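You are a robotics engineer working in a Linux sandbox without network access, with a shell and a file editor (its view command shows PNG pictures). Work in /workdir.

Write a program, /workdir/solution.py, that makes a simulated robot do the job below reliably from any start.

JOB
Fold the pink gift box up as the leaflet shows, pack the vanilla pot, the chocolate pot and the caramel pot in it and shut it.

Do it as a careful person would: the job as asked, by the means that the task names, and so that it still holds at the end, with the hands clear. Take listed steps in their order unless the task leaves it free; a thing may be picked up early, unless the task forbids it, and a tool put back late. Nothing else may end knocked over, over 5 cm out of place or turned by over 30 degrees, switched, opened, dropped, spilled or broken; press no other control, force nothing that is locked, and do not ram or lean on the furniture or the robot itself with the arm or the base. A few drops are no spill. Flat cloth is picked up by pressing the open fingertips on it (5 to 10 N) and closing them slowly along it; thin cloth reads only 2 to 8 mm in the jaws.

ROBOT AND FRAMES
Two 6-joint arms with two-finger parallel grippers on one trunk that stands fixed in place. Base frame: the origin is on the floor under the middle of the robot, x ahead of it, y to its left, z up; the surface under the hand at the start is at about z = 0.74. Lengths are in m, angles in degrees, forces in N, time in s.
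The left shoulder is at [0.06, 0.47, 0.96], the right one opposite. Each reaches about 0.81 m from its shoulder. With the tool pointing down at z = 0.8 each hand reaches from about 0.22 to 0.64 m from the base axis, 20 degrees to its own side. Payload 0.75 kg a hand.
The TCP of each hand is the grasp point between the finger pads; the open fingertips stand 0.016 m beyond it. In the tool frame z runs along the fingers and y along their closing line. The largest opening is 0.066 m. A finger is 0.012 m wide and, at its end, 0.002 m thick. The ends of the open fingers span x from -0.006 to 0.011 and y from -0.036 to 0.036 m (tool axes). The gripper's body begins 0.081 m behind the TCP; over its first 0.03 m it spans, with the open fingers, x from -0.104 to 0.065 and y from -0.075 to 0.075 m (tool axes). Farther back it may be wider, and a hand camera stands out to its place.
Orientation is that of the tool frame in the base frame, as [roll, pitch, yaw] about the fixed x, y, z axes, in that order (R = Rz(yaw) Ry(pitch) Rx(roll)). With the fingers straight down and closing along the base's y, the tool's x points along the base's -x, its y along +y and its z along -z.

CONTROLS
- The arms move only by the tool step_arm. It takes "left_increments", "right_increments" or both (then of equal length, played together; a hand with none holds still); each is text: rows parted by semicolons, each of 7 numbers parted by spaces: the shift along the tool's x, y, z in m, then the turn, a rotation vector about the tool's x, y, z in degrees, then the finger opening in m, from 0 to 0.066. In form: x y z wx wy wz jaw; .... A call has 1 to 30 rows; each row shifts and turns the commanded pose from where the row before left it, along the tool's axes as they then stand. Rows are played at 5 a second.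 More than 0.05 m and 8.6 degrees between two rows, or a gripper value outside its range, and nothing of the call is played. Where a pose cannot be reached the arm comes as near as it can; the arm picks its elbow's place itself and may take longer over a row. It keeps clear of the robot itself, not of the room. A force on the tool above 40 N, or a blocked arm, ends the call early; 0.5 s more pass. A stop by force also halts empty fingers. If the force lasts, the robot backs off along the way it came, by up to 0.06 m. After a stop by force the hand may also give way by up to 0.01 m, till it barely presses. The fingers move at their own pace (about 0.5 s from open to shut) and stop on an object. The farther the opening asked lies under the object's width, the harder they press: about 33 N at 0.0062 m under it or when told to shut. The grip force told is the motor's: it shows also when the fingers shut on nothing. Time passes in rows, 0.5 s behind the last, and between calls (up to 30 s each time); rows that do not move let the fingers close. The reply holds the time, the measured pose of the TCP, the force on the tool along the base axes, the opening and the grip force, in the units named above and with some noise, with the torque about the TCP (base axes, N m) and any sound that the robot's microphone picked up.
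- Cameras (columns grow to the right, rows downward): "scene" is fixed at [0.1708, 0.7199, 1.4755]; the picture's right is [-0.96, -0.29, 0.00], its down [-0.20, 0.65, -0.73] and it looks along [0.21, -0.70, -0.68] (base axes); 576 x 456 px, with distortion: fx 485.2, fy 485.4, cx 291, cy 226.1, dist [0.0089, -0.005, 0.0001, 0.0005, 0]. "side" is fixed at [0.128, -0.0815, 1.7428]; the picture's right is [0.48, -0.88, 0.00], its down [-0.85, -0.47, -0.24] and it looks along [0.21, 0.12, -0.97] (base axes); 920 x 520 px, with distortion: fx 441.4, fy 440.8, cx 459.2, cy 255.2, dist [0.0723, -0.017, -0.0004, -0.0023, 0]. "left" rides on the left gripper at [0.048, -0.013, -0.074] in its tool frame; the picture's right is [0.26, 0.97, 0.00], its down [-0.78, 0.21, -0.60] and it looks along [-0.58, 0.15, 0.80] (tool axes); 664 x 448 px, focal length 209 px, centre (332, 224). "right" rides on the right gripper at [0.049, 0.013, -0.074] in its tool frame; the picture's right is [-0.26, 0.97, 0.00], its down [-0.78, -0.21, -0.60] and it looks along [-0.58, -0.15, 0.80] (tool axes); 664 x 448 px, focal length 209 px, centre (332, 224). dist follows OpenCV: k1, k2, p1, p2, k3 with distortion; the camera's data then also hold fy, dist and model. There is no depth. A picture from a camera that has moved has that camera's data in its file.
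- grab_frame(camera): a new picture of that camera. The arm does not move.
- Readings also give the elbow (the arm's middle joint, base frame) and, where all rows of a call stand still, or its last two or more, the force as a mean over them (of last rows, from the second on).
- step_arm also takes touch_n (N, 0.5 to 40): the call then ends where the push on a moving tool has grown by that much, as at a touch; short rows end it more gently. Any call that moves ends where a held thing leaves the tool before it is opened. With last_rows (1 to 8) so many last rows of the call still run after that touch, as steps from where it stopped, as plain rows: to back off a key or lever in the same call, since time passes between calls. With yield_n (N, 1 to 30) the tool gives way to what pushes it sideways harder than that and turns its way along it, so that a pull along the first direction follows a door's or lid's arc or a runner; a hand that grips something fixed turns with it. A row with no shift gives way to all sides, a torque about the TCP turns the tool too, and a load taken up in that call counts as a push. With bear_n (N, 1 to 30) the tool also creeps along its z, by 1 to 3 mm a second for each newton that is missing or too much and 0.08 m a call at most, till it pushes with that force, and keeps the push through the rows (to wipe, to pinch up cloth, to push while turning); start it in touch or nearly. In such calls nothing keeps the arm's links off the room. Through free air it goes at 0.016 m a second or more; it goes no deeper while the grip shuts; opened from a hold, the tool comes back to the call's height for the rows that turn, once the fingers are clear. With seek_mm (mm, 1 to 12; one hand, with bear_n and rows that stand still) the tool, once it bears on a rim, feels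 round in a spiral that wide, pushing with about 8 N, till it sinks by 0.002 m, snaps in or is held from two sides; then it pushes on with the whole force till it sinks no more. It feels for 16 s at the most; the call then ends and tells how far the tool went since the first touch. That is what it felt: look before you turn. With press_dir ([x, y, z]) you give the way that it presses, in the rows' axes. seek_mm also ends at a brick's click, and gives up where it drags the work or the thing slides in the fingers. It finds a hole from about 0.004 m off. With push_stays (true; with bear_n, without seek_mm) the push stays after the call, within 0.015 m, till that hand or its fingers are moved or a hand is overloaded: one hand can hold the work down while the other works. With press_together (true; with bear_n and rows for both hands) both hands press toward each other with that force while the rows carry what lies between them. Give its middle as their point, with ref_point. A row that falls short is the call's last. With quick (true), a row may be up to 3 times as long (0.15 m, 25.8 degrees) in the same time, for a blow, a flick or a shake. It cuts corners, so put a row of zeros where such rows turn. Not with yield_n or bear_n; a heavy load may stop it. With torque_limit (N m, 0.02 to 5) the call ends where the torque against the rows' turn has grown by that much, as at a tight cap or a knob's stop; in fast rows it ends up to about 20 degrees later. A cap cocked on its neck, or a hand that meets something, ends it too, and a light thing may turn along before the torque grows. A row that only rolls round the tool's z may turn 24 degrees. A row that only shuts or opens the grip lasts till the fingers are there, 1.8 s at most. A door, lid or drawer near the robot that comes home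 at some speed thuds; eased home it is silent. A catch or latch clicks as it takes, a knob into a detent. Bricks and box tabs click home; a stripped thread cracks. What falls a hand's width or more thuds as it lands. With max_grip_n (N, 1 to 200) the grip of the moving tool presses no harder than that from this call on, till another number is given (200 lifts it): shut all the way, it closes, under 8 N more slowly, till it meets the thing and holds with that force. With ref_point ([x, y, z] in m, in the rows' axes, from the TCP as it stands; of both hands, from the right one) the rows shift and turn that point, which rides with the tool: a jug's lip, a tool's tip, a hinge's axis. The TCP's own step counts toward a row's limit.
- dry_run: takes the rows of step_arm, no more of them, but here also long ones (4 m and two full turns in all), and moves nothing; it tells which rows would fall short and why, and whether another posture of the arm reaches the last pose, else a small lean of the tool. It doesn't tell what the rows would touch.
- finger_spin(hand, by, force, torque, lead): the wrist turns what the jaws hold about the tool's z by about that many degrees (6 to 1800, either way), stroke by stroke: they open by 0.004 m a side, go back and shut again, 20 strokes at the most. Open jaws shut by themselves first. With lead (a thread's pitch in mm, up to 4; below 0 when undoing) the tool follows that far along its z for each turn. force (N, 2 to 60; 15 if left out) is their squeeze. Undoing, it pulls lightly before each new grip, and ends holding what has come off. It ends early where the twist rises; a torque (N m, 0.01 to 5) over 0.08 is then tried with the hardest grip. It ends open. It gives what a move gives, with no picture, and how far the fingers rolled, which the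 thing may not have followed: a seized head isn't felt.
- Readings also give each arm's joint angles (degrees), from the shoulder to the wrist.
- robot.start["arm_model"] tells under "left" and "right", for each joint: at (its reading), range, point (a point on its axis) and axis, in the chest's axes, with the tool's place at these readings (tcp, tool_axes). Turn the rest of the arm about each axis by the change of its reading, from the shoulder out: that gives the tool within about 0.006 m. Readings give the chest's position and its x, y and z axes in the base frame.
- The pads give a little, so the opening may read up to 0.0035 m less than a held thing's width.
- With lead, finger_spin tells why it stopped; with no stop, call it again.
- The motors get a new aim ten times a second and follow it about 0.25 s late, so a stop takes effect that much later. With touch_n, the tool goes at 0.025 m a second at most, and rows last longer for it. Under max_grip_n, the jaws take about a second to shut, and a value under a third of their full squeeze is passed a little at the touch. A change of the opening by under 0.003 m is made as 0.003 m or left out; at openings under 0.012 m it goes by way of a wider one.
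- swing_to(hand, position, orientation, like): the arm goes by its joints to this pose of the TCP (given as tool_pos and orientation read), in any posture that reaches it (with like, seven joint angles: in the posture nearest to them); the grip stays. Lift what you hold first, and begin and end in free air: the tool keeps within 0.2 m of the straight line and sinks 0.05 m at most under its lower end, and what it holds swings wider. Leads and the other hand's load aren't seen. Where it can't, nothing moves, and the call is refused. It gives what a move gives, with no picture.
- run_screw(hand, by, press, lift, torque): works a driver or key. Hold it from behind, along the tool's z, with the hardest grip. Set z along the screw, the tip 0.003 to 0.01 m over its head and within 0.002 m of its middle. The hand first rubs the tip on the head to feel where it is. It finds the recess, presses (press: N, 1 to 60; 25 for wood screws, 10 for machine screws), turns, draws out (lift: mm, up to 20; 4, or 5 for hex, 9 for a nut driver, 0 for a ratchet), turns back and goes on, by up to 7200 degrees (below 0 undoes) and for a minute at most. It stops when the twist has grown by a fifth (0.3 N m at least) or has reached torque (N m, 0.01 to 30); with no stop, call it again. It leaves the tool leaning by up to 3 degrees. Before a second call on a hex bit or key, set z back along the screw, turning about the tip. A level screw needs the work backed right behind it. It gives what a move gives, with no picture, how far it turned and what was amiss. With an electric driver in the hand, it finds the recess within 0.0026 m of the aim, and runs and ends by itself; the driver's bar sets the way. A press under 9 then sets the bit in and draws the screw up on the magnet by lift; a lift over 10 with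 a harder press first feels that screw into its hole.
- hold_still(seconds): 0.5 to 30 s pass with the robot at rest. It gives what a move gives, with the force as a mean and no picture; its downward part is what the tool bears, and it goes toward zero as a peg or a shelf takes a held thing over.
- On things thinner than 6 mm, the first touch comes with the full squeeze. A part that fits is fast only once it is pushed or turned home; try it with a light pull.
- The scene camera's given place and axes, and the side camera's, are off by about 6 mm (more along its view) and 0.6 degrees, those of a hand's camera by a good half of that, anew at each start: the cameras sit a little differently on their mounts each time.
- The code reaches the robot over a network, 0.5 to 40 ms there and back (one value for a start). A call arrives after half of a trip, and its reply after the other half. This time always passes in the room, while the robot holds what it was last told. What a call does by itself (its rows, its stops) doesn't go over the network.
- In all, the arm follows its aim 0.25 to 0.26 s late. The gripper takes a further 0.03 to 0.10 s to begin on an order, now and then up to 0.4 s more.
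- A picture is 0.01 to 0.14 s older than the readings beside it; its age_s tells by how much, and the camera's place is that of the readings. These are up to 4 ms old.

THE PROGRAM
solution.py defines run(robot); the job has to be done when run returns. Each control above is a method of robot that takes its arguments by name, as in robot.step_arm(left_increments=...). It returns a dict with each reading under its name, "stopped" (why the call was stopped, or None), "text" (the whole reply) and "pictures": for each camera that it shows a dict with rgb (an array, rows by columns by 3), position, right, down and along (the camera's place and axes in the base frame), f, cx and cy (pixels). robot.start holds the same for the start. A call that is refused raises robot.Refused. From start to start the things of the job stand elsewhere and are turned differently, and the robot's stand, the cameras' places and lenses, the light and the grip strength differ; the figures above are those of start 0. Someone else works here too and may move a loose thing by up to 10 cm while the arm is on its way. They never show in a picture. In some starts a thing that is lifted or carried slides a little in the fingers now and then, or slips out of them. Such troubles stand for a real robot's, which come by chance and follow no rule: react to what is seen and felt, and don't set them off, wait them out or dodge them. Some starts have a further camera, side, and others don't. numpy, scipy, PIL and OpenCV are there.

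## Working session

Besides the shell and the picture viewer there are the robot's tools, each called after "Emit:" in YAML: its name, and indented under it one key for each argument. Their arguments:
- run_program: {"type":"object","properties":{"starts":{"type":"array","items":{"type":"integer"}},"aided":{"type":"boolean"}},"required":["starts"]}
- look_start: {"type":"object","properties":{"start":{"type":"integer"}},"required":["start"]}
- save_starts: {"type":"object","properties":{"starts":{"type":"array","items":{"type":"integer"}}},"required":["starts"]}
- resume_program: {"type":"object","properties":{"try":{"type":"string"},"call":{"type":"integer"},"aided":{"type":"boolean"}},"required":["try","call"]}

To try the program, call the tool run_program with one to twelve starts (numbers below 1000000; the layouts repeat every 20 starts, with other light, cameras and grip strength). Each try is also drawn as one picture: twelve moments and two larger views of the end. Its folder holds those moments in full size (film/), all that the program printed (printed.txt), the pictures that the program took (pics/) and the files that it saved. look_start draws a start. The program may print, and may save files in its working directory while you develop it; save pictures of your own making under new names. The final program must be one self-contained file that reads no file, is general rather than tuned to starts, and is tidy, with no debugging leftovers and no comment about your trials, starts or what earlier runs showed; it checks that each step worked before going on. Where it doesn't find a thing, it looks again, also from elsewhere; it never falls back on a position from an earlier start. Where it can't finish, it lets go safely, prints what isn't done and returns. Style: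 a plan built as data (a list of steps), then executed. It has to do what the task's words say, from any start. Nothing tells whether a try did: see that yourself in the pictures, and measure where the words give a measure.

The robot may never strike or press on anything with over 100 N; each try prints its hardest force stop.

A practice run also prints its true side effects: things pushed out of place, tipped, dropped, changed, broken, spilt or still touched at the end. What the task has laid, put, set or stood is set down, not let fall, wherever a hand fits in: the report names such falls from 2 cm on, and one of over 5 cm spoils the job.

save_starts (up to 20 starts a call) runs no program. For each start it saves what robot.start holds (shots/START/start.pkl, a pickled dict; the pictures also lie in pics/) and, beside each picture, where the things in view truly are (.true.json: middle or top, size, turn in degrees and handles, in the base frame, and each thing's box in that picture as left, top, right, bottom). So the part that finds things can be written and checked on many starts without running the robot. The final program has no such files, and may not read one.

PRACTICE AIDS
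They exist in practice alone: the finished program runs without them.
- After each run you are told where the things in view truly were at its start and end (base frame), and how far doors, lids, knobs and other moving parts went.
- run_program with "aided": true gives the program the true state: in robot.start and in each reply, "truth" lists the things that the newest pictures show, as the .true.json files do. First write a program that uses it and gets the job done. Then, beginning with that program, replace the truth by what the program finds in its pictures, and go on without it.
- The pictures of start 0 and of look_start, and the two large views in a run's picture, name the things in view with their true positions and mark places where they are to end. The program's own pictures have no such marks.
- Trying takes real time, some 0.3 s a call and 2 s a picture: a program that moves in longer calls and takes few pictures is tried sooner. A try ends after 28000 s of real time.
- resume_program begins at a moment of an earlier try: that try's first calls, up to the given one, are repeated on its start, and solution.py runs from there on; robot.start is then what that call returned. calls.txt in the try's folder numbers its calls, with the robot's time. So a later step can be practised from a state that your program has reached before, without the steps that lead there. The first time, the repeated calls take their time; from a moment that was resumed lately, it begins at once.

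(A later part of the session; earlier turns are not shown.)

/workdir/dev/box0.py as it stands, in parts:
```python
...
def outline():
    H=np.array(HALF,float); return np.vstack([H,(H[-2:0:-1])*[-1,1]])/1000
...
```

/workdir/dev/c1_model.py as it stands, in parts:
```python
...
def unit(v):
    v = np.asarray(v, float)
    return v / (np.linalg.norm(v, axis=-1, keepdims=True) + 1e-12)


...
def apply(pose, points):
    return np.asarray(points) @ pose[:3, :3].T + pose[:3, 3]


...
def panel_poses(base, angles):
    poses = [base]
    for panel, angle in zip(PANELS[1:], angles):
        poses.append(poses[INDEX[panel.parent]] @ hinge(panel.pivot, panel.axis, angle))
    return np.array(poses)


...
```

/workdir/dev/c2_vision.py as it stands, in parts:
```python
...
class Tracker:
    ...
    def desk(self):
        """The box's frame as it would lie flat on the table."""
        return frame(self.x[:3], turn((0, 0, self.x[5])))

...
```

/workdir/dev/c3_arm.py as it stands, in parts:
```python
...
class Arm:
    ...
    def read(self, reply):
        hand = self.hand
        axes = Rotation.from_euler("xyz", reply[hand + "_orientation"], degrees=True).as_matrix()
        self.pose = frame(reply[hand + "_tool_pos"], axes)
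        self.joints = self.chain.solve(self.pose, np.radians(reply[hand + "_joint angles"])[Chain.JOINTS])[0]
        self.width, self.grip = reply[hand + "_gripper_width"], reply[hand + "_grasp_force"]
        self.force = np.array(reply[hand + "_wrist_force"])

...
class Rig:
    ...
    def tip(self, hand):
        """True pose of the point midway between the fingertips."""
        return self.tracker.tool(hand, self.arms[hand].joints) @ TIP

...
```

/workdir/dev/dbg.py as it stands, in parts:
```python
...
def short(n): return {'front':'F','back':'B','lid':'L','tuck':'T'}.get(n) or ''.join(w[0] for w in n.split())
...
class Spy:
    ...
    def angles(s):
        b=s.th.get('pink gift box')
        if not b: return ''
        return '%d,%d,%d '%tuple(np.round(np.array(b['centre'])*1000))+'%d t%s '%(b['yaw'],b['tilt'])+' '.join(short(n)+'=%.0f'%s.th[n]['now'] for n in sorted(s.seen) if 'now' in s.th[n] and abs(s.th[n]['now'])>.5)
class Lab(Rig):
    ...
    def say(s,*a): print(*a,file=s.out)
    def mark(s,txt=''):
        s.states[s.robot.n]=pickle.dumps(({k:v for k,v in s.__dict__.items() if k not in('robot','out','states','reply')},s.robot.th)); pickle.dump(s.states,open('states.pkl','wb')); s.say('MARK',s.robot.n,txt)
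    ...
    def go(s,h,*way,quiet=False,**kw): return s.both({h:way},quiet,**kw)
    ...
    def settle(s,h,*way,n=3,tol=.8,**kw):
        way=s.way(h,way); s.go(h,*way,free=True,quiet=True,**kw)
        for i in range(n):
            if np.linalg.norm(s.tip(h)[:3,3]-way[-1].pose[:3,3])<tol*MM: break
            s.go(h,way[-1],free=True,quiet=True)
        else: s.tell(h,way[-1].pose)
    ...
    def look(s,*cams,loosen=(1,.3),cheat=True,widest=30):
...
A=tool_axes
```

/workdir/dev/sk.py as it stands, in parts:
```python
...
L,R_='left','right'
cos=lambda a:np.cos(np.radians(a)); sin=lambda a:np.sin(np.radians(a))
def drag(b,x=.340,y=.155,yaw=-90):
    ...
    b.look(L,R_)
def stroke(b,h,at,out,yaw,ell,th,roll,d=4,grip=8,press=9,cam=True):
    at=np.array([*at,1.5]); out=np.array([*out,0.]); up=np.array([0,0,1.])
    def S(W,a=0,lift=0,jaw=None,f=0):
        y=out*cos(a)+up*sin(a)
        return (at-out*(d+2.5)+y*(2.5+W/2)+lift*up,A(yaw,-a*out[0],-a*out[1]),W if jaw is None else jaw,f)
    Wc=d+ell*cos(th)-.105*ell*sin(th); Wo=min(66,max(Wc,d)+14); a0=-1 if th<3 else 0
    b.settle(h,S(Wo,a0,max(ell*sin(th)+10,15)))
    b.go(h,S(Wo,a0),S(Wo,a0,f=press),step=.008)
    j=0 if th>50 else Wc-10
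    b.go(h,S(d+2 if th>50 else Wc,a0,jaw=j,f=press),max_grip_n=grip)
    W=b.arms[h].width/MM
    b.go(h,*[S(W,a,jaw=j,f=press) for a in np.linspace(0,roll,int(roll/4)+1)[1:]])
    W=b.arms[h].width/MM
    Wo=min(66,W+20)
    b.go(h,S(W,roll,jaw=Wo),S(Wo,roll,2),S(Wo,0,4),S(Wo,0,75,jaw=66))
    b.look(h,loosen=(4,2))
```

```bash
cd /workdir; cat $(ls -d runs/*|tail -1)/out.txt
```

```text
look 3 left 126/156 right 219/242 box 310.3,138.7,740.0 -91.2 -183.2,11.9,100.8 184.3,17.9,103.8 | 310,139,741 -91 t0 
6 l -185,15,1 e 0.6,0.0,-0.6 F 0,1,10 j0.0/24 | 310,139,741 -91 t0 
6 r 185,15,1 e -0.2,-0.3,-0.8 F 2,-4,12 j0.0/26 | 310,139,741 -91 t0 
7 l -202,40,1 e 2.8,-3.4,-0.6 F -1,-8,13 j0.0/24 | 334,154,741 -90 t0 
7 r 168,48,1 e -0.4,-6.4,-1.2 F 12,-10,14 j0.0/26 | 334,154,741 -90 t0 
look 10 left 99/119 right 214/238 box 335.3,153.8,740.0 -90.5 -188.6,16.0,97.2 182.7,20.1,98.1 | 335,154,741 -90 t0 
MARK 10 
15 l -50,-60,90 e 0.5,0.7,0.7 F -3,-3,1 j65.8/0 | 335,154,741 -90 t0 
look 16 left 280/311 box 335.7,154.7,740.0 -90.5 -47.5,-59.1,91.2 | 335,154,741 -90 t0 
20 l -50,-80,16 e 0.1,0.6,0.4 F 2,0,-3 j65.8/0 | 335,154,741 -90 t0 
21 l -50,-80,1 e -0.6,1.0,-1.0 F -1,0,10 j66.0/1 | 335,154,741 -90 t0 
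22 l -50,-77,1 e -0.3,0.4,-0.8 F -6,-5,8 j57.5/1 | 334,154,741 -90 t0 
23 l -50,-68,22 e 1.8,-1.8,-2.6 F -3,-6,6 j50.5/0 | 335,154,741 -90 t0 
24 l -50,-80,77 e -1.3,0.1,0.1 F -0,0,-5 j66.0/0 | 344,151,741 -91 t0 F=1
look 25 left 255/291 box 344.2,152.0,740.0 -91.0 -53.1,-89.1,76.6 | 344,151,741 -91 t0 F=1
MARK 25 
28 l -50,-80,1 e -1.5,0.3,-1.1 F 0,1,13 j66.0/0 | 344,151,741 -91 t0 F=1
29 l -50,-77,1 e -1.3,-0.3,-0.7 F -3,-3,8 j56.3/8 | 343,151,741 -91 t0 F=1
30 l -50,-68,21 e 0.6,-2.1,-2.2 F -3,-7,7 j50.0/0 | 344,151,741 -91 t0 F=12
31 l -50,-80,77 e -1.0,-0.8,0.5 F -1,-0,-5 j66.0/0 | 350,149,741 -91 t0 F=12
look 32 left 253/288 box 349.9,149.7,739.9 -91.2 -52.7,-86.7,76.8 | 350,149,741 -91 t0 F=12
MARK 32 
36 l -50,-80,23 e -0.1,-1.3,-0.6 F -4,-3,0 j66.0/0 | 350,149,741 -91 t0 F=12
37 l -50,-80,1 e -0.3,1.4,-1.3 F 2,1,7 j66.0/0 | 350,149,741 -91 t0 F=12
38 l -50,-76,1 e -1.1,-1.1,-0.7 F -4,-4,1 j54.7/0 | 349,150,741 -91 t0 F=12
39 l -50,-67,21 e 1.7,-2.8,-0.4 F -4,-7,10 j51.7/5 | 350,149,741 -91 t0 F=52
40 l -50,-80,77 e -0.9,-1.0,-0.6 F -1,-2,-4 j65.6/0 | 354,148,741 -91 t0 F=21
look 41 left 255/281 box 354.5,148.5,739.9 -91.2 -52.0,-85.7,76.0 | 354,148,741 -91 t0 F=21
MARK 41 
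43 l -50,-76,1 e -1.1,-0.4,-1.0 F -3,-3,15 j65.5/0 | 354,148,741 -91 t0 F=21
44 l -50,-72,1 e -0.8,-0.5,-0.8 F -4,-4,10 j54.7/6 | 353,148,741 -91 t0 F=21
45 l -50,-63,21 e 1.2,-2.9,-1.5 F -4,-8,11 j48.3/2 | 356,148,741 -91 t0 F=61
46 l -50,-76,77 e -0.5,-0.9,-0.2 F 0,1,-4 j66.0/0 | 364,145,741 -91 t0 F=28
look 47 left 263/285 box 363.8,145.8,739.9 -91.4 -52.4,-86.4,76.2 | 364,145,741 -91 t0 F=28
MARK 47 
50 l -50,-76,1 e -1.0,0.9,-1.2 F 0,0,11 j66.0/0 | 364,145,741 -91 t0 F=28
51 l -50,-70,1 e -0.5,-0.6,-1.3 F -5,-6,13 j53.7/0 | 362,145,741 -91 t0 F=28
52 l -50,-63,20 e 1.5,-2.1,-1.0 F -3,-4,12 j43.3/7 | 365,145,741 -92 t0 F=69
53 l -50,-75,77 e -0.5,0.6,-0.7 F -0,-0,-4 j66.0/0 | 373,143,741 -92 t0 F=32
look 54 left 264/289 box 373.1,143.2,739.9 -91.6 -52.6,-83.7,75.8 | 373,143,741 -92 t0 F=32
MARK 54 
```

```bash
cd /workdir; cat >> dev/sk.py <<'E'
def sweep_pt(at,out,yaw,ell,th,W=66,deep=15,lean=0):
    at=np.array([*at,.75]); out=np.array([*out,0.]); up=np.array([0,0,1.])
    if th<=90: o,z=ell*cos(th)+.75-.105*deep,ell*sin(th)-deep
    else: r=ell-deep; o,z=r*cos(th)+.75*sin(th),r*sin(th)-.75*cos(th)
    y=out*cos(lean)+up*sin(lean)
    return (at+o*out+z*up-y*W/2,A(yaw,-lean*out[0],-lean*out[1]),W)
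E
cat > solution.py <<'E'
import sys; sys.path.insert(0,'/workdir/dev')
from sk import *
def run(robot):
    b=Lab(robot,('013',54))
    RH=A(90,35,0)
    b.settle(R_,([140,25,100],RH,66),([90,25,50],RH,66));b.look(R_)
    b.go(R_,([80,25,10],RH,0),([80,25,2],RH,0),([80,25,2],RH,0,10),step=.01)
    S=lambda th,**k:sweep_pt((-70,-51),(0,-1),-90,55.8,th,**k)
    p=S(32); b.settle(L,(p[0]+[0,-8,30],p[1],66),(p[0]+[0,-8,0],p[1],66))
    b.mark()
    th=32
    for top,hold in ((70,0),(70,5),(90,0),(90,10),(110,0),(130,0),(150,0),(170,0)):
        b.go(L,*[S(a) for a in np.linspace(th,top,int((top-th)/6)+2)])
        if hold: b.robot.hold_still(seconds=hold); b.say('held',b.robot.angles())
        back=max(32,.6*top-25)
        b.go(L,*[S(a) for a in np.linspace(top,back,int((top-back)/6)+2)]); th=back
        b.robot.hold_still(seconds=3); b.say('rest',b.robot.angles())
        b.mark()
    b.look(L,'scene')
E
```

```text
(no output)
```

Emit:
resume_program:
  try: "013_start0"
  call: 54
  aided: true

```text
start 0: the program ran to its end; ended at 185 s after 35 calls; force stops 0; side effects: gift box is still touched; picture: runs/014_start0/film.png
truly, at the start (base frame, m): pink gift box middle [0.31, 0.139, 0.741], turned -91.0 degrees; vanilla pot middle [0.292, -0.182, 0.771], turned -89.0 degrees; pink gift box inside top [0.314, 0.139, 0.742], turned -91.0 degrees; chocolate pot middle [0.379, -0.161, 0.771], turned -77.0 degrees; caramel pot middle [0.467, -0.141, 0.771], turned -65.0 degrees; pink gift box back wall middle [0.389, 0.137, 0.741], turned to -0.0 degrees (shut 90.0, open 0.0); pink gift box front wall middle [0.231, 0.14, 0.741], turned to 0.0 degrees (shut 90.0, open 0.0); pink gift box left outer wall middle [0.312, 0.273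, 0.741], turned to -0.0 degrees (shut 90.0, open 0.0); pink gift box left back ear middle [0.39, 0.263, 0.741], turned to 0.0 degrees (shut 90.0, open 0.0); pink gift box left front ear middle [0.235, 0.266, 0.741], turned to -0.0 degrees (shut 90.0, open 0.0); pink gift box right outer wall middle [0.307, 0.005, 0.741], turned to -0.0 degrees (shut 90.0, open 0.0); pink gift box lid middle [0.467, 0.136, 0.741], turned to -0.0 degrees (shut 90.0, open 0.0); pink gift box left wall top middle [0.313, 0.303, 0.741], turned to -0.0 degrees (shut 90.0, open 0.0); pink gift box right back ear middle [0.385, 0.012, 0.741], turned to 0.0 degrees (shut 90.0, open 0.0); pink gift box right front ear middle [0.23, 0.015, 0.741], turned to -0.0 degrees (shut 90.0, open 0.0); pink gift box right wall top middle [0.307, -0.026, 0.741], turned to -0.0 degrees (shut 90.0, open 0.0)
truly, at the end (base frame, m): pink gift box middle [0.375, 0.145, 0.741], turned -93.0 degrees; vanilla pot middle [0.292, -0.182, 0.771], turned -89.0 degrees; pink gift box inside top [0.379, 0.145, 0.742], turned -93.0 degrees; chocolate pot middle [0.379, -0.161, 0.771], turned -77.0 degrees; caramel pot middle [0.467, -0.141, 0.771], turned -65.0 degrees; pink gift box right outer wall middle [0.37, 0.011, 0.741], turned to 0.1 degrees (shut 90.0, open 0.0); pink gift box right back ear middle [0.447, 0.016, 0.741], turned to 0.3 degrees (shut 90.0, open 0.0); pink gift box left front ear middle [0.317, 0.271, 0.766], turned to -24.3 degrees (shut 90.0, open 0.0); pink gift box front wall middle [0.32, 0.147, 0.768], turned to 81.4 degrees (shut 90.0, open 0.0); pink gift box right wall top middle [0.368, -0.019, 0.741], turned to -0.2 degrees (shut 90.0, open 0.0); pink gift box left outer wall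 middle [0.381, 0.279, 0.741], turned to 0.0 degrees (shut 90.0, open 0.0); pink gift box right front ear middle [0.306, 0.024, 0.766], turned to -24.3 degrees (shut 90.0, open 0.0); pink gift box back wall middle [0.455, 0.141, 0.741], turned to 0.0 degrees (shut 90.0, open 0.0); pink gift box right inner wall middle [0.367, -0.049, 0.741], turned to 0.0 degrees (shut 90.0, open 0.0); pink gift box left wall top middle [0.383, 0.309, 0.741], turned to -0.1 degrees (shut 90.0, open 0.0); pink gift box right lid wing middle [0.528, 0.02, 0.741], turned to 0.2 degrees (shut 90.0, open 0.0)
truly, parts that move: pink gift box back wall turns from 90 (shut) to 0 (open) degrees: -0 at the start, -0.1 to 0.1 on the way, 0 at the end; pink gift box front wall turns from 90 (shut) to 0 (open) degrees: 0 at the start, 0 to 152.6 on the way, 81.4 at the end; pink gift box left outer wall turns from 90 (shut) to 0 (open) degrees: -0 at the start, -0.1 to 0.4 on the way, 0 at the end; pink gift box left back ear turns from 90 (shut) to 0 (open) degrees: 0 at the start, 0 to 0.4 on the way, 0.4 at the end; pink gift box left front ear turns from 90 (shut) to 0 (open) degrees: -0 at the start, -28.9 to -0 on the way, -24.3 at the end; pink gift box right outer wall turns from 90 (shut) to 0 (open) degrees: -0 at the start, -0.1 to 0.2 on the way, 0.1 at the end; pink gift box lid turns from 90 (shut) to 0 (open) degrees: -0 at the start, -0 to -0 on the way, -0 at the end; pink gift box left wall top turns from 90 (shut) to 0 (open) degrees: -0 at the start, -0.4 to -0 on the way, -0.1 at the end
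```

```bash
cd /workdir; cat $(ls -d runs/*|tail -1)/out.txt
```

```text
58 r 90,25,50 e -0.9,0.7,2.9 F 5,-4,0 j66.0/0 | 373,143,741 -92 t0 F=32
look 59 right 216/242 box 373.2,142.9,739.9 -92.0 88.2,25.7,53.6 | 373,143,741 -92 t0 F=32
60 r 80,25,2 e -0.4,0.6,1.9 F 3,-2,20 j0.0/25 | 373,144,741 -92 t0 F=32
MARK 61 
62 l -70,-36,38 e 0.6,-4.1,-0.4 F -4,-8,1 j66.0/0 | 374,144,741 -92 t0 F=63
63 l -70,-64,15 e 0.2,-0.4,-0.5 F 1,2,3 j66.0/0 | 374,144,741 -92 t0 F=33
rest 374,144,741 -92 t0 F=33
MARK 64 
65 l -70,-36,38 e 1.6,-4.7,-0.7 F -4,-7,1 j66.0/0 | 374,144,741 -92 t0 F=62
held 375,144,741 -92 t0 F=63
67 l -70,-64,15 e -1.0,0.2,0.1 F 2,2,3 j66.0/0 | 375,144,741 -92 t0 F=33
rest 375,144,741 -92 t0 F=33
MARK 68 
69 l -70,-17,42 e 1.2,-5.1,-0.9 F -4,-7,1 j66.0/0 | 375,145,741 -92 t0 F=81
70 l -70,-64,15 e -0.1,0.7,0.5 F 0,1,2 j66.0/0 | 375,145,741 -92 t0 F=39
rest 375,145,741 -92 t0 F=39
MARK 71 
72 l -70,-17,42 e 2.3,-5.5,-0.8 F -5,-7,2 j66.0/0 | 375,145,741 -92 t0 F=80
held 375,145,741 -92 t0 F=82
74 l -70,-64,15 e -0.9,0.8,0.3 F 0,1,2 j66.0/0 | 375,145,741 -92 t0 F=47
rest 375,145,741 -92 t0 F=47
MARK 75 
76 l -70,-5,39 e 3.2,-5.7,-0.4 F -3,-8,3 j66.0/0 | 375,145,741 -92 t0 F=95
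77 l -70,-59,22 e -0.6,-0.2,-0.2 F -0,-0,2 j66.0/0 | 375,145,741 -92 t0 F=50
rest 375,145,741 -92 t0 F=50
MARK 78 
79 l -70,8,32 e 2.9,-3.4,0.3 F -4,-7,4 j66.0/0 | 375,145,741 -92 t0 F=118
80 l -70,-51,30 e -1.4,0.6,0.3 F 5,5,-4 j66.0/0 | 375,145,741 -92 t0 F=60
rest 375,145,741 -92 t0 F=60
MARK 81 
82 l -70,17,22 e 1.9,-2.4,2.0 F -4,-8,7 j66.0/0 | 375,145,741 -93 t0 F=139 lfe=-2 rfe=-2
83 l -70,-41,36 e -1.6,-0.4,0.2 F 5,5,-3 j66.0/0 | 375,145,741 -93 t0 F=71 lfe=-1 rfe=-1
rest 375,145,741 -93 t0 F=71 lfe=-1 rfe=-1
MARK 84 
85 l -70,22,9 e 1.9,-2.4,8.1 F -6,-10,20 j66.0/0 | 375,145,741 -93 t0 F=153 lfe=-29 rfe=-29
86 l -70,-30,40 e -1.8,-0.8,-0.5 F 4,7,-4 j66.0/0 | 375,145,741 -93 t0 F=82 lfe=-24 rfe=-24
rest 375,145,741 -93 t0 F=81 lfe=-24 rfe=-24
MARK 87 
look 89 left 208/250 scene 279/286 box 375.4,143.7,739.8 -92.5 -70.0,-34.3,39.8 | 375,145,741 -93 t0 F=81 lfe=-24 rfe=-24
```

```bash
cd /workdir; cat > solution.py <<'E'
import sys; sys.path.insert(0,'/workdir/dev')
from sk import *
def run(robot):
    b=Lab(robot,('014',78))
    S=lambda th,**k:sweep_pt((-70,-51),(0,-1),-90,55.8,th,**k)
    th=45; f=lambda:b.robot.th['front']['now']
    for top,hold in ((130,2),(130,5),(130,10),(130,20),(130,30),(130,60),(130,0)):
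        b.go(L,*[S(a) for a in np.linspace(th,top,int((top-th)/10)+2)],quiet=True); a0=f()
        while hold: b.robot.hold_still(seconds=min(hold,30)); hold-=min(hold,30)
        a1=f(); back=45
        b.go(L,*[S(a) for a in np.linspace(top,back,int((top-back)/10)+2)],quiet=True); th=back; a2=f()
        b.robot.hold_still(seconds=3); b.say(a0,a1,'->',a2,f())
    for i in range(3): b.robot.hold_still(seconds=30); b.say(f())
E
```

```text
(no output)
```

Emit:
resume_program:
  try: "014_start0"
  call: 78
  aided: true

```text
start 0: the program ran to its end; ended at 434 s after 31 calls; force stops 0; side effects: gift box is still touched; picture: runs/015_start0/film.png
truly, at the start (base frame, m): pink gift box middle [0.31, 0.139, 0.741], turned -91.0 degrees; vanilla pot middle [0.292, -0.182, 0.771], turned -89.0 degrees; pink gift box inside top [0.314, 0.139, 0.742], turned -91.0 degrees; chocolate pot middle [0.379, -0.161, 0.771], turned -77.0 degrees; caramel pot middle [0.467, -0.141, 0.771], turned -65.0 degrees; pink gift box back wall middle [0.389, 0.137, 0.741], turned to -0.0 degrees (shut 90.0, open 0.0); pink gift box front wall middle [0.231, 0.14, 0.741], turned to 0.0 degrees (shut 90.0, open 0.0); pink gift box left outer wall middle [0.312, 0.273, 0.741], turned to -0.0 degrees (shut 90.0, open 0.0); pink gift box left back ear middle [0.39, 0.263, 0.741], turned to 0.0 degrees (shut 90.0, open 0.0); pink gift box left front ear middle [0.235, 0.266, 0.741], turned to -0.0 degrees (shut 90.0, open 0.0); pink gift box right outer wall middle [0.307, 0.005, 0.741], turned to -0.0 degrees (shut 90.0, open 0.0); pink gift box lid middle [0.467, 0.136, 0.741], turned to -0.0 degrees (shut 90.0, open 0.0); pink gift box left wall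 top middle [0.313, 0.303, 0.741], turned to -0.0 degrees (shut 90.0, open 0.0); pink gift box right back ear middle [0.385, 0.012, 0.741], turned to 0.0 degrees (shut 90.0, open 0.0); pink gift box right front ear middle [0.23, 0.015, 0.741], turned to -0.0 degrees (shut 90.0, open 0.0); pink gift box right wall top middle [0.307, -0.026, 0.741], turned to -0.0 degrees (shut 90.0, open 0.0)
truly, at the end (base frame, m): pink gift box middle [0.376, 0.145, 0.741], turned -93.0 degrees; vanilla pot middle [0.292, -0.182, 0.771], turned -89.0 degrees; pink gift box inside top [0.38, 0.145, 0.742], turned -93.0 degrees; chocolate pot middle [0.379, -0.161, 0.771], turned -77.0 degrees; caramel pot middle [0.467, -0.141, 0.771], turned -65.0 degrees; pink gift box right outer wall middle [0.369, 0.011, 0.741], turned to 0.1 degrees (shut 90.0, open 0.0); pink gift box left front ear middle [0.324, 0.273, 0.766], turned to 0.0 degrees (shut 90.0, open 0.0); pink gift box front wall middle [0.317, 0.148, 0.767], turned to 72.7 degrees (shut 90.0, open 0.0); pink gift box right back ear middle [0.447, 0.016, 0.741], turned to 0.3 degrees (shut 90.0, open 0.0); pink gift box right wall top middle [0.368, -0.019, 0.741], turned to -0.2 degrees (shut 90.0, open 0.0); pink gift box right front ear middle [0.311, 0.023, 0.766], turned to 0.1 degrees (shut 90.0, open 0.0); pink gift box left outer wall middle [0.383, 0.279, 0.741], turned to 0.0 degrees (shut 90.0, open 0.0); pink gift box back wall middle [0.455, 0.141, 0.741], turned to 0.0 degrees (shut 90.0, open 0.0); pink gift box right inner wall middle [0.366, -0.049, 0.741], turned to 0.0 degrees (shut 90.0, open 0.0); pink gift box left wall top middle [0.384, 0.309, 0.741], turned to -0.1 degrees (shut 90.0, open 0.0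); pink gift box right lid wing middle [0.528, 0.019, 0.741], turned to 0.2 degrees (shut 90.0, open 0.0)
truly, parts that move: pink gift box back wall turns from 90 (shut) to 0 (open) degrees: -0 at the start, -0 to 0.1 on the way, 0 at the end; pink gift box front wall turns from 90 (shut) to 0 (open) degrees: 0 at the start, 0 to 123.2 on the way, 72.7 at the end; pink gift box left outer wall turns from 90 (shut) to 0 (open) degrees: -0 at the start, -0 to 0.3 on the way, 0 at the end; pink gift box left back ear turns from 90 (shut) to 0 (open) degrees: 0 at the start, 0 to 0.4 on the way, 0.3 at the end; pink gift box left front ear turns from 90 (shut) to 0 (open) degrees: -0 at the start, -0 to -0 on the way, 0 at the end; pink gift box right outer wall turns from 90 (shut) to 0 (open) degrees: -0 at the start, -0 to 0.1 on the way, 0.1 at the end; pink gift box lid turns from 90 (shut) to 0 (open) degrees: -0 at the start, -0 to -0 on the way, -0 at the end; pink gift box left wall top turns from 90 (shut) to 0 (open) degrees: -0 at the start, -0.1 to -0 on the way, -0.1 at the end
```

```bash
cd /workdir; cat $(ls -d runs/*|tail -1)/out.txt
```

```text
117.7 118.8 -> 65.1 65.1
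118.7 119.8 -> 69.9 69.9
119.2 120.7 -> 71.1 71.1
120.5 122.8 -> 72.5 72.5
120.3 122.9 -> 72.6 72.6
119.7 123.2 -> 72.8 72.8
120.5 120.5 -> 72.8 72.8
72.8
72.8
72.7
```

```bash
cd /workdir; cat > solution.py <<'E'
import sys; sys.path.insert(0,'/workdir/dev')
from sk import *
def run(robot):
    b=Lab(robot,('014',81))
    f=lambda n='front':b.robot.th[n]['now']
    R=A(-90,0,0)
    b.go(L,([-70,-51,90],R,66),([-70,-30,90],R,0),quiet=True)
    # ear backwards with shut tips
    th=f()
    def ear(be,r=38,s=42):
        # point on left front ear
        n=np.array([0,sin(th),cos(th)]); up=np.array([0,-cos(th),sin(th)])
        d=np.array([-1,0,0])*cos(be)+n*sin(be); m=np.array([1,0,0])*sin(be)+n*cos(be)
        return np.array([-103.5,-51,.75])+up*s+d*r+m*4
    Rl=A(-90,0,-15)
    p=ear(0,30,35)+[0,8,0]
    b.settle(L,(p+[0,0,50],Rl),(p,Rl))
    for be in (-20,-40,-60):
        b.go(L,*[(ear(a,30,35),Rl) for a in np.linspace(0,be,6)])
        b.robot.hold_still(seconds=5); b.say(b.robot.angles())
        b.go(L,*[(ear(a,30,35),Rl) for a in np.linspace(be,10,6)])
    b.go(L,(p+[0,0,50],Rl),([-70,-40,90],R))
    pt=lambda a:([-70,-51-42*cos(a)+4*sin(a),42*sin(a)+4*cos(a)],R)
    b.go(L,pt(80))
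    for a in (45,30,15,3):
        b.go(L,*[pt(x) for x in np.linspace(80,a,8)])
        b.robot.hold_still(seconds=5); b.say(b.robot.angles())
        b.go(L,*[pt(x) for x in np.linspace(a,80,8)])
    b.look('scene')
E
```

```text
(no output)
```

Emit:
resume_program:
  try: "014_start0"
  call: 81
  aided: true

```text
start 0: the program ran to its end; ended at 238 s after 29 calls; force stops 0; side effects: gift box is still touched; picture: runs/016_start0/film.png
truly, at the start (base frame, m): pink gift box middle [0.31, 0.139, 0.741], turned -91.0 degrees; vanilla pot middle [0.292, -0.182, 0.771], turned -89.0 degrees; pink gift box inside top [0.314, 0.139, 0.742], turned -91.0 degrees; chocolate pot middle [0.379, -0.161, 0.771], turned -77.0 degrees; caramel pot middle [0.467, -0.141, 0.771], turned -65.0 degrees; pink gift box back wall middle [0.389, 0.137, 0.741], turned to -0.0 degrees (shut 90.0, open 0.0); pink gift box front wall middle [0.231, 0.14, 0.741], turned to 0.0 degrees (shut 90.0, open 0.0); pink gift box left outer wall middle [0.312, 0.273, 0.741], turned to -0.0 degrees (shut 90.0, open 0.0); pink gift box left back ear middle [0.39, 0.263, 0.741], turned to 0.0 degrees (shut 90.0, open 0.0); pink gift box left front ear middle [0.235, 0.266, 0.741], turned to -0.0 degrees (shut 90.0, open 0.0); pink gift box right outer wall middle [0.307, 0.005, 0.741], turned to -0.0 degrees (shut 90.0, open 0.0); pink gift box lid middle [0.467, 0.136, 0.741], turned to -0.0 degrees (shut 90.0, open 0.0); pink gift box left wall top middle [0.313, 0.303, 0.741], turned to -0.0 degrees (shut 90.0, open 0.0); pink gift box right back ear middle [0.385, 0.012, 0.741], turned to 0.0 degrees (shut 90.0, open 0.0); pink gift box right front ear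 middle [0.23, 0.015, 0.741], turned to -0.0 degrees (shut 90.0, open 0.0); pink gift box right wall top middle [0.307, -0.026, 0.741], turned to -0.0 degrees (shut 90.0, open 0.0)
truly, at the end (base frame, m): pink gift box middle [0.38, 0.144, 0.741], turned -95.0 degrees; vanilla pot middle [0.292, -0.182, 0.771], turned -89.0 degrees; pink gift box inside top [0.384, 0.144, 0.742], turned -95.0 degrees; chocolate pot middle [0.379, -0.161, 0.771], turned -77.0 degrees; caramel pot middle [0.467, -0.141, 0.771], turned -65.0 degrees; pink gift box right outer wall middle [0.37, 0.011, 0.741], turned to 0.2 degrees (shut 90.0, open 0.0); pink gift box right back ear middle [0.447, 0.013, 0.741], turned to 0.3 degrees (shut 90.0, open 0.0); pink gift box front wall middle [0.304, 0.15, 0.753], turned to 24.6 degrees (shut 90.0, open 0.0); pink gift box left front ear middle [0.316, 0.276, 0.752], turned to 0.9 degrees (shut 90.0, open 0.0); pink gift box right wall top middle [0.367, -0.019, 0.741], turned to -0.2 degrees (shut 90.0, open 0.0); pink gift box back wall middle [0.459, 0.138, 0.741], turned to 0.0 degrees (shut 90.0, open 0.0); pink gift box right front ear middle [0.296, 0.025, 0.752], turned to 0.1 degrees (shut 90.0, open 0.0); pink gift box right inner wall middle [0.365, -0.049, 0.741], turned to -0.0 degrees (shut 90.0, open 0.0); pink gift box left outer wall middle [0.391, 0.278, 0.741], turned to 0.2 degrees (shut 90.0, open 0.0); pink gift box left wall top middle [0.393, 0.308, 0.741], turned to -0.1 degrees (shut 90.0, open 0.0); pink gift box right lid wing middle [0.528, 0.014, 0.741], turned to 0.2 degrees (shut 90.0, open 0.0)
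truly, parts that move: pink gift box back wall turns from 90 (shut) to 0 (open) degrees: -0 at the start, -0 to 0.1 on the way, 0 at the end; pink gift box front wall turns from 90 (shut) to 0 (open) degrees: 0 at the start, 0 to 118.2 on the way, 24.6 at the end; pink gift box left outer wall turns from 90 (shut) to 0 (open) degrees: -0 at the start, -0 to 0.3 on the way, 0.2 at the end; pink gift box left back ear turns from 90 (shut) to 0 (open) degrees: 0 at the start, 0 to 0.4 on the way, 0.4 at the end; pink gift box left front ear turns from 90 (shut) to 0 (open) degrees: -0 at the start, -2.8 to 1.8 on the way, 0.9 at the end; pink gift box right outer wall turns from 90 (shut) to 0 (open) degrees: -0 at the start, -0 to 0.2 on the way, 0.2 at the end; pink gift box lid turns from 90 (shut) to 0 (open) degrees: -0 at the start, -0 to -0 on the way, -0 at the end; pink gift box left wall top turns from 90 (shut) to 0 (open) degrees: -0 at the start, -0.1 to -0 on the way, -0.1 at the end
```

```bash
cd /workdir; cat $(ls -d runs/*|tail -1)/out.txt
```

```text
86 l -134,-57,33 e 0.1,-0.8,0.2 F 3,4,-4 j0.0/18 | 380,144,741 -95 t0 F=46 lfe=-2
87 l -133,-74,28 e 0.3,1.0,0.6 F 1,2,3 j0.0/17 | 380,144,741 -95 t0 F=36 lfe=-3
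380,144,741 -95 t0 F=34 lfe=-3
89 l -132,-61,36 e 0.0,0.9,1.1 F 0,-1,-5 j0.0/17 | 380,144,741 -95 t0 F=46 lfe=-2
90 l -129,-83,23 e 0.2,2.8,0.8 F 1,2,3 j0.0/17 | 380,144,741 -95 t0 F=27 lfe=-2
380,144,741 -95 t0 F=26 lfe=-2
92 l -132,-61,36 e 0.3,0.6,0.9 F -2,-1,-5 j0.0/18 | 380,144,741 -95 t0 F=44 lfe=-2
93 l -122,-89,19 e 2.0,1.1,1.2 F -3,-2,3 j0.0/18 | 380,144,741 -95 t0 F=43 lfe=-2
380,144,741 -95 t0 F=43 lfe=-2
95 l -132,-61,36 e 2.8,-0.4,1.9 F -0,-3,-2 j0.0/18 | 380,144,741 -95 t0 F=64 lfe=2
96 l -70,-40,90 e -2.1,-1.9,-1.5 F -3,-4,0 j0.0/18 | 380,144,741 -95 t0 F=58 lfe=1
97 l -70,-54,42 e -1.5,-0.6,0.3 F 0,0,3 j0.0/18 | 380,144,741 -95 t0 F=58 lfe=1
98 l -70,-78,33 e -0.8,1.7,1.4 F 3,4,0 j0.0/18 | 380,144,741 -95 t0 F=40 lfe=1
380,144,741 -95 t0 F=39 lfe=1
100 l -70,-54,42 e -0.1,-1.6,-0.1 F -4,-5,1 j0.0/18 | 380,144,741 -95 t0 F=43 lfe=1
101 l -70,-85,24 e -1.7,2.3,0.3 F 0,3,3 j0.0/17 | 380,144,741 -95 t0 F=27 lfe=1
380,144,741 -95 t0 F=26 lfe=1
103 l -70,-54,42 e 0.2,-1.0,0.1 F -5,-4,2 j0.0/18 | 380,144,741 -95 t0 F=43 lfe=1
104 l -70,-91,15 e -0.4,1.8,1.3 F 1,2,4 j0.0/18 | 380,144,741 -95 t0 F=16 lfe=1
380,144,741 -95 t0 F=15 lfe=1
106 l -70,-54,42 e -1.1,-0.0,0.1 F -3,-5,2 j0.0/18 | 380,144,741 -95 t0 F=34 lfe=1
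107 l -70,-93,6 e -0.9,3.4,1.1 F 1,2,3 j0.0/18 | 380,144,741 -95 t0 F=7 lfe=1
380,144,741 -95 t0 F=6 lfe=1
109 l -70,-54,42 e -0.0,-0.9,-0.5 F -3,-4,2 j0.0/18 | 380,144,741 -95 t0 F=25 lfe=1
look 110 scene 318/319 box 379.2,143.8,739.9 -94.9 | 380,144,741 -95 t0 F=25 lfe=1
```

```bash
cd /workdir; cat >> dev/dbg.py <<'E'
from scipy.spatial import ConvexHull
def aim(back,camera):
    z=-unit(back); x=unit(np.array(camera,float)-z*np.dot(camera,z)); return np.c_[x,np.cross(z,x),z]
def _grid(p):
    lo,hi=p.outline.min(0),p.outline.max(0); g=np.array([(a,b,CARD/2) for a in np.arange(lo[0],hi[0],.005) for b in np.arange(lo[1],hi[1],.005)])
    g=g[(g@p.outward.T<=(p.outline*p.outward).sum(1)).all(1)]
    return np.vstack([g,RIM_POINT[RIM_PANEL==INDEX[p.name]],p.outline])
GRID=[_grid(p) for p in PANELS]
def parts(jaw):
    j=(0,jaw/2,0)
    return dict(zip(['f-','f+','c-','c+','rail','d405','body','cam'],[(part+j)*(1,s,1) for part in (FINGER,CARRIAGE) for s in (-1,1)]+BODY))
def clearance(tip,jaw,angles,lim=4,skip=('f-','f+')):
    """tip pose in the desk frame; angles dict. Returns close pairs in mm."""
    P=panel_poses(np.eye(4),np.radians([angles.get(p.name,0) for p in PANELS[1:]])); T=tip@inv(TIP); out=[]
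    for n,pts in parts(jaw).items():
        E=ConvexHull(pts).equations; z=apply(T,pts)[:,2].min()/MM
        if z<lim+3 and (n not in skip or z<-1.5): out.append('%s/table %.0f'%(n,z))
        for p,g,pose in zip(PANELS,GRID,P):
            d=(apply(inv(T)@pose,g)@E[:,:3].T+E[:,3]).max(1).min()/MM-.75
            if d<(lim if n not in skip else 1): out.append('%s/%s %.0f'%(n,short(p.name) if p.name!='floor' else 'fl',d))
    return out
E
python3 - <<'E'
s=open('/workdir/dev/sk.py').read()
a=s.index('def stroke'); b=s.index('def sweep_pt')
s=s[:a]+'''def stroke(b,h,at,out,yaw,ell,roll,d=6,grip=4,press=11):
    at=np.array([*at,1.5]); out=np.array([*out,0.]); up=np.array([0,0,1.])
    def S(W,a=0,lift=0,jaw=None,f=0):
        y=out*cos(a)+up*sin(a)
        return (at-out*(d+2.5)+y*(2.5+W/2)+lift*up,A(yaw,-a*out[0],-a*out[1]),W if jaw is None else jaw,f)
    def tips():
        T=inv(b.tracker.desk())@b.tip(h); y=T[:3,1]*np.sign(T[:3,1]@out); r=b.arms[h].width/2+.00125
        return (T[2,3]-r*y[2])/MM,(T[2,3]+r*y[2])/MM
    Wc=d+ell; Wo=min(66,Wc+6)
    b.settle(h,S(Wo,0,50,jaw=66)); b.look(h,loosen=(3,1.5))
    b.settle(h,S(Wo,-4,12))
    b.go(h,S(Wo,-4,3.5),S(Wo,-4,3.5,f=press),step=.008,quiet=True); zo=tips()[1]
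    b.go(h,S(Wo,-1.3,0,f=press),S(Wo,1,f=press),quiet=True); zi=tips()[0]
    a0=np.degrees((zo+.5-zi)/Wo)
    b.go(h,S(Wo,a0,f=press),quiet=True); b.say('tips zo %.1f zi %.1f a0 %.1f now %.1f %.1f'%(zo,zi,a0,*tips()))
    j=Wc-10
    b.go(h,S(Wc,a0,jaw=j,f=press),S(Wc,a0,jaw=j,f=press),max_grip_n=grip); b.say('pinched %.1f %.1f'%tips())
    W=b.arms[h].width/MM
    b.go(h,*[S(W,a,jaw=j,f=press) for a in np.linspace(a0,roll,int(roll/3)+1)[1:]])
    W=b.arms[h].width/MM
    b.go(h,S(W,roll,0,jaw=W+4),S(W,roll,3,jaw=W+4),S(W,roll,6,jaw=W+4),S(W,roll,20,jaw=66),S(Wo,0,50,jaw=66))
'''+s[b:]
open('/workdir/dev/sk.py','w').write(s)
E
cat > solution.py <<'E'
import sys; sys.path.insert(0,'/workdir/dev')
from sk import *
def run(robot):
    b=Lab(robot)
    drag(b,.343); b.mark()
    stroke(b,R_,(166.7,15),(1,0),0,54.3,40,d=7.5)
    b.go(R_,([230,0,150],A(0,15,0)),quiet=True)
    stroke(b,L,(-166.7,15),(-1,0),0,54.3,40,d=7.5)
    stroke(b,L,(-97.5,168),(-1,0),0,49.3,30,d=7)
    stroke(b,L,(-50,-51),(0,-1),-90,55.8,40)
    b.look(L); b.mark()
E
```

```text
(no output)
```

Emit:
run_program:
  starts: [0,6]
  aided: true

```text
start 0: the program ran to its end; ended at 84 s after 64 calls; force stops 0; side effects: none; picture: runs/017_start0/film.png
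truly, at the start (base frame, m): pink gift box middle [0.31, 0.139, 0.741], turned -91.0 degrees; vanilla pot middle [0.292, -0.182, 0.771], turned -89.0 degrees; pink gift box inside top [0.314, 0.139, 0.742], turned -91.0 degrees; chocolate pot middle [0.379, -0.161, 0.771], turned -77.0 degrees; caramel pot middle [0.467, -0.141, 0.771], turned -65.0 degrees; pink gift box back wall middle [0.389, 0.137, 0.741], turned to -0.0 degrees (shut 90.0, open 0.0); pink gift box front wall middle [0.231, 0.14, 0.741], turned to 0.0 degrees (shut 90.0, open 0.0); pink gift box left outer wall middle [0.312, 0.273, 0.741], turned to -0.0 degrees (shut 90.0, open 0.0); pink gift box left back ear middle [0.39, 0.263, 0.741], turned to 0.0 degrees (shut 90.0, open 0.0); pink gift box left front ear middle [0.235, 0.266, 0.741], turned to -0.0 degrees (shut 90.0, open 0.0); pink gift box right outer wall middle [0.307, 0.005, 0.741], turned to -0.0 degrees (shut 90.0, open 0.0); pink gift box lid middle [0.467, 0.136, 0.741], turned to -0.0 degrees (shut 90.0, open 0.0); pink gift box left wall top middle [0.313, 0.303, 0.741], turned to -0.0 degrees (shut 90.0, open 0.0); pink gift box right back ear middle [0.385, 0.012, 0.741], turned to 0.0 degrees (shut 90.0, open 0.0); pink gift box right front ear middle [0.23, 0.015, 0.741], turned to -0.0 degrees (shut 90.0, open 0.0); pink gift box right wall top middle [0.307, -0.026, 0.741], turned to -0.0 degrees (shut 90.0, open 0.0)
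truly, at the end (base frame, m): pink gift box middle [0.36, 0.156, 0.741], turned -90.0 degrees; vanilla pot middle [0.292, -0.182, 0.771], turned -89.0 degrees; pink gift box inside top [0.364, 0.156, 0.742], turned -90.0 degrees; chocolate pot middle [0.379, -0.161, 0.771], turned -77.0 degrees; caramel pot middle [0.467, -0.141, 0.771], turned -65.0 degrees; pink gift box front wall middle [0.282, 0.156, 0.741], turned to 0.0 degrees (shut 90.0, open 0.0); pink gift box left front ear middle [0.284, 0.282, 0.741], turned to 0.1 degrees (shut 90.0, open 0.0); pink gift box left outer wall middle [0.361, 0.29, 0.741], turned to 0.0 degrees (shut 90.0, open 0.0); pink gift box left wall top middle [0.361, 0.32, 0.741], turned to -0.0 degrees (shut 90.0, open 0.0); pink gift box left inner wall middle [0.361, 0.349, 0.746], turned to 11.2 degrees (shut 90.0, open 0.0); pink gift box right front ear middle [0.282, 0.03, 0.741], turned to 0.0 degrees (shut 90.0, open 0.0); pink gift box back wall middle [0.44, 0.155, 0.741], turned to -0.0 degrees (shut 90.0, open 0.0); pink gift box right wall top middle [0.36, -0.009, 0.741], turned to -0.5 degrees (shut 90.0, open 0.0); pink gift box right inner wall middle [0.359, -0.038, 0.741], turned to 0.4 degrees (shut 90.0, open 0.0); pink gift box right outer wall middle [0.36, 0.022, 0.741], turned to 0.0 degrees (shut 90.0, open 0.0); pink gift box left back ear middle [0.438, 0.281, 0.741], turned to 0.2 degrees (shut 90.0, open 0.0)
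truly, parts that move: pink gift box back wall turns from 90 (shut) to 0 (open) degrees: -0 at the start, -0.1 to -0 on the way, -0 at the end; pink gift box front wall turns from 90 (shut) to 0 (open) degrees: 0 at the start, 0 to 0.1 on the way, 0 at the end; pink gift box left outer wall turns from 90 (shut) to 0 (open) degrees: -0 at the start, -0.1 to -0 on the way, 0 at the end; pink gift box left back ear turns from 90 (shut) to 0 (open) degrees: 0 at the start, 0 to 0.2 on the way, 0.2 at the end; pink gift box left front ear turns from 90 (shut) to 0 (open) degrees: -0 at the start, -0 to 0.1 on the way, 0.1 at the end; pink gift box right outer wall turns from 90 (shut) to 0 (open) degrees: -0 at the start, -0.1 to 0.3 on the way, 0 at the end; pink gift box lid turns from 90 (shut) to 0 (open) degrees: -0 at the start, -0 to -0 on the way, 0 at the end; pink gift box left wall top turns from 90 (shut) to 0 (open) degrees: -0 at the start, -0.3 to 12.3 on the way, -0 at the end

start 6: the program ran to its end; ended at 87 s after 69 calls; force stops 0; side effects: none; picture: runs/017_start6/film.png
truly, at the start (base frame, m): pink gift box middle [0.35, 0.163, 0.741], turned -108.0 degrees; vanilla pot middle [0.341, -0.184, 0.771], turned -87.0 degrees; pink gift box inside top [0.354, 0.161, 0.742], turned -108.0 degrees; chocolate pot middle [0.428, -0.161, 0.771], turned -75.0 degrees; caramel pot middle [0.515, -0.138, 0.771], turned -63.0 degrees; pink gift box front wall middle [0.275, 0.187, 0.741], turned to 0.0 degrees (shut 90.0, open 0.0); pink gift box back wall middle [0.425, 0.138, 0.741], turned to -0.0 degrees (shut 90.0, open 0.0); pink gift box right outer wall middle [0.308, 0.035, 0.741], turned to -0.0 degrees (shut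 90.0, open 0.0); pink gift box right front ear middle [0.237, 0.068, 0.741], turned to -0.0 degrees (shut 90.0, open 0.0); pink gift box right back ear middle [0.384, 0.019, 0.741], turned to 0.0 degrees (shut 90.0, open 0.0); pink gift box right wall top middle [0.299, 0.007, 0.741], turned to -0.0 degrees (shut 90.0, open 0.0); pot board middle [0.428, -0.161, 0.745], turned -75.0 degrees; pink gift box right inner wall middle [0.289, -0.022, 0.741], turned to -0.0 degrees (shut 90.0, open 0.0); pink gift box lid middle [0.499, 0.113, 0.741], turned to -0.0 degrees (shut 90.0, open 0.0); pink gift box left outer wall middle [0.392, 0.29, 0.741], turned to -0.0 degrees (shut 90.0, open 0.0); pink gift box right lid wing middle [0.463, 0.001, 0.741], turned to 0.0 degrees (shut 90.0, open 0.0)
truly, at the end (base frame, m): pink gift box middle [0.373, 0.158, 0.741], turned -98.0 degrees; vanilla pot middle [0.341, -0.184, 0.771], turned -87.0 degrees; pink gift box inside top [0.377, 0.158, 0.742], turned -98.0 degrees; chocolate pot middle [0.428, -0.161, 0.771], turned -75.0 degrees; caramel pot middle [0.515, -0.138, 0.771], turned -63.0 degrees; pink gift box front wall middle [0.295, 0.169, 0.741], turned to 0.2 degrees (shut 90.0, open 0.0); pink gift box left front ear middle [0.313, 0.293, 0.741], turned to 0.0 degrees (shut 90.0, open 0.0); pink gift box left outer wall middle [0.391, 0.291, 0.741], turned to 0.0 degrees (shut 90.0, open 0.0); pink gift box left wall top middle [0.395, 0.321, 0.741], turned to 0.2 degrees (shut 90.0, open 0.0); pink gift box right inner wall middle [0.347, -0.034, 0.741], turned to -0.2 degrees (shut 90.0, open 0.0); pink gift box right wall top middle [0.351, -0.005, 0.741], turned to -0.2 degrees (shut 90.0, open 0.0); pink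 gift box left inner wall middle [0.399, 0.35, 0.741], turned to 0.1 degrees (shut 90.0, open 0.0); pink gift box back wall middle [0.451, 0.147, 0.741], turned to -0.0 degrees (shut 90.0, open 0.0); pink gift box right front ear middle [0.279, 0.044, 0.741], turned to 0.0 degrees (shut 90.0, open 0.0); pink gift box left back ear middle [0.467, 0.272, 0.741], turned to 0.2 degrees (shut 90.0, open 0.0); pink gift box right outer wall middle [0.355, 0.025, 0.741], turned to 0.2 degrees (shut 90.0, open 0.0)
truly, parts that move: pink gift box front wall turns from 90 (shut) to 0 (open) degrees: 0 at the start, 0 to 0.2 on the way, 0.2 at the end; pink gift box back wall turns from 90 (shut) to 0 (open) degrees: -0 at the start, -0.1 to -0 on the way, -0 at the end; pink gift box right outer wall turns from 90 (shut) to 0 (open) degrees: -0 at the start, -0.1 to 0.3 on the way, 0.2 at the end; pink gift box right front ear turns from 90 (shut) to 0 (open) degrees: -0 at the start, -0 to -0 on the way, 0 at the end; pink gift box right back ear turns from 90 (shut) to 0 (open) degrees: 0 at the start, 0 to 0.1 on the way, 0.1 at the end; pink gift box right wall top turns from 90 (shut) to 0 (open) degrees: -0 at the start, -0.3 to 1.1 on the way, -0.2 at the end; pink gift box right inner wall turns from 90 (shut) to 0 (open) degrees: -0 at the start, -0.3 to 0.6 on the way, -0.2 at the end; pink gift box lid turns from 90 (shut) to 0 (open) degrees: -0 at the start, -0 to -0 on the way, 0 at the end
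```

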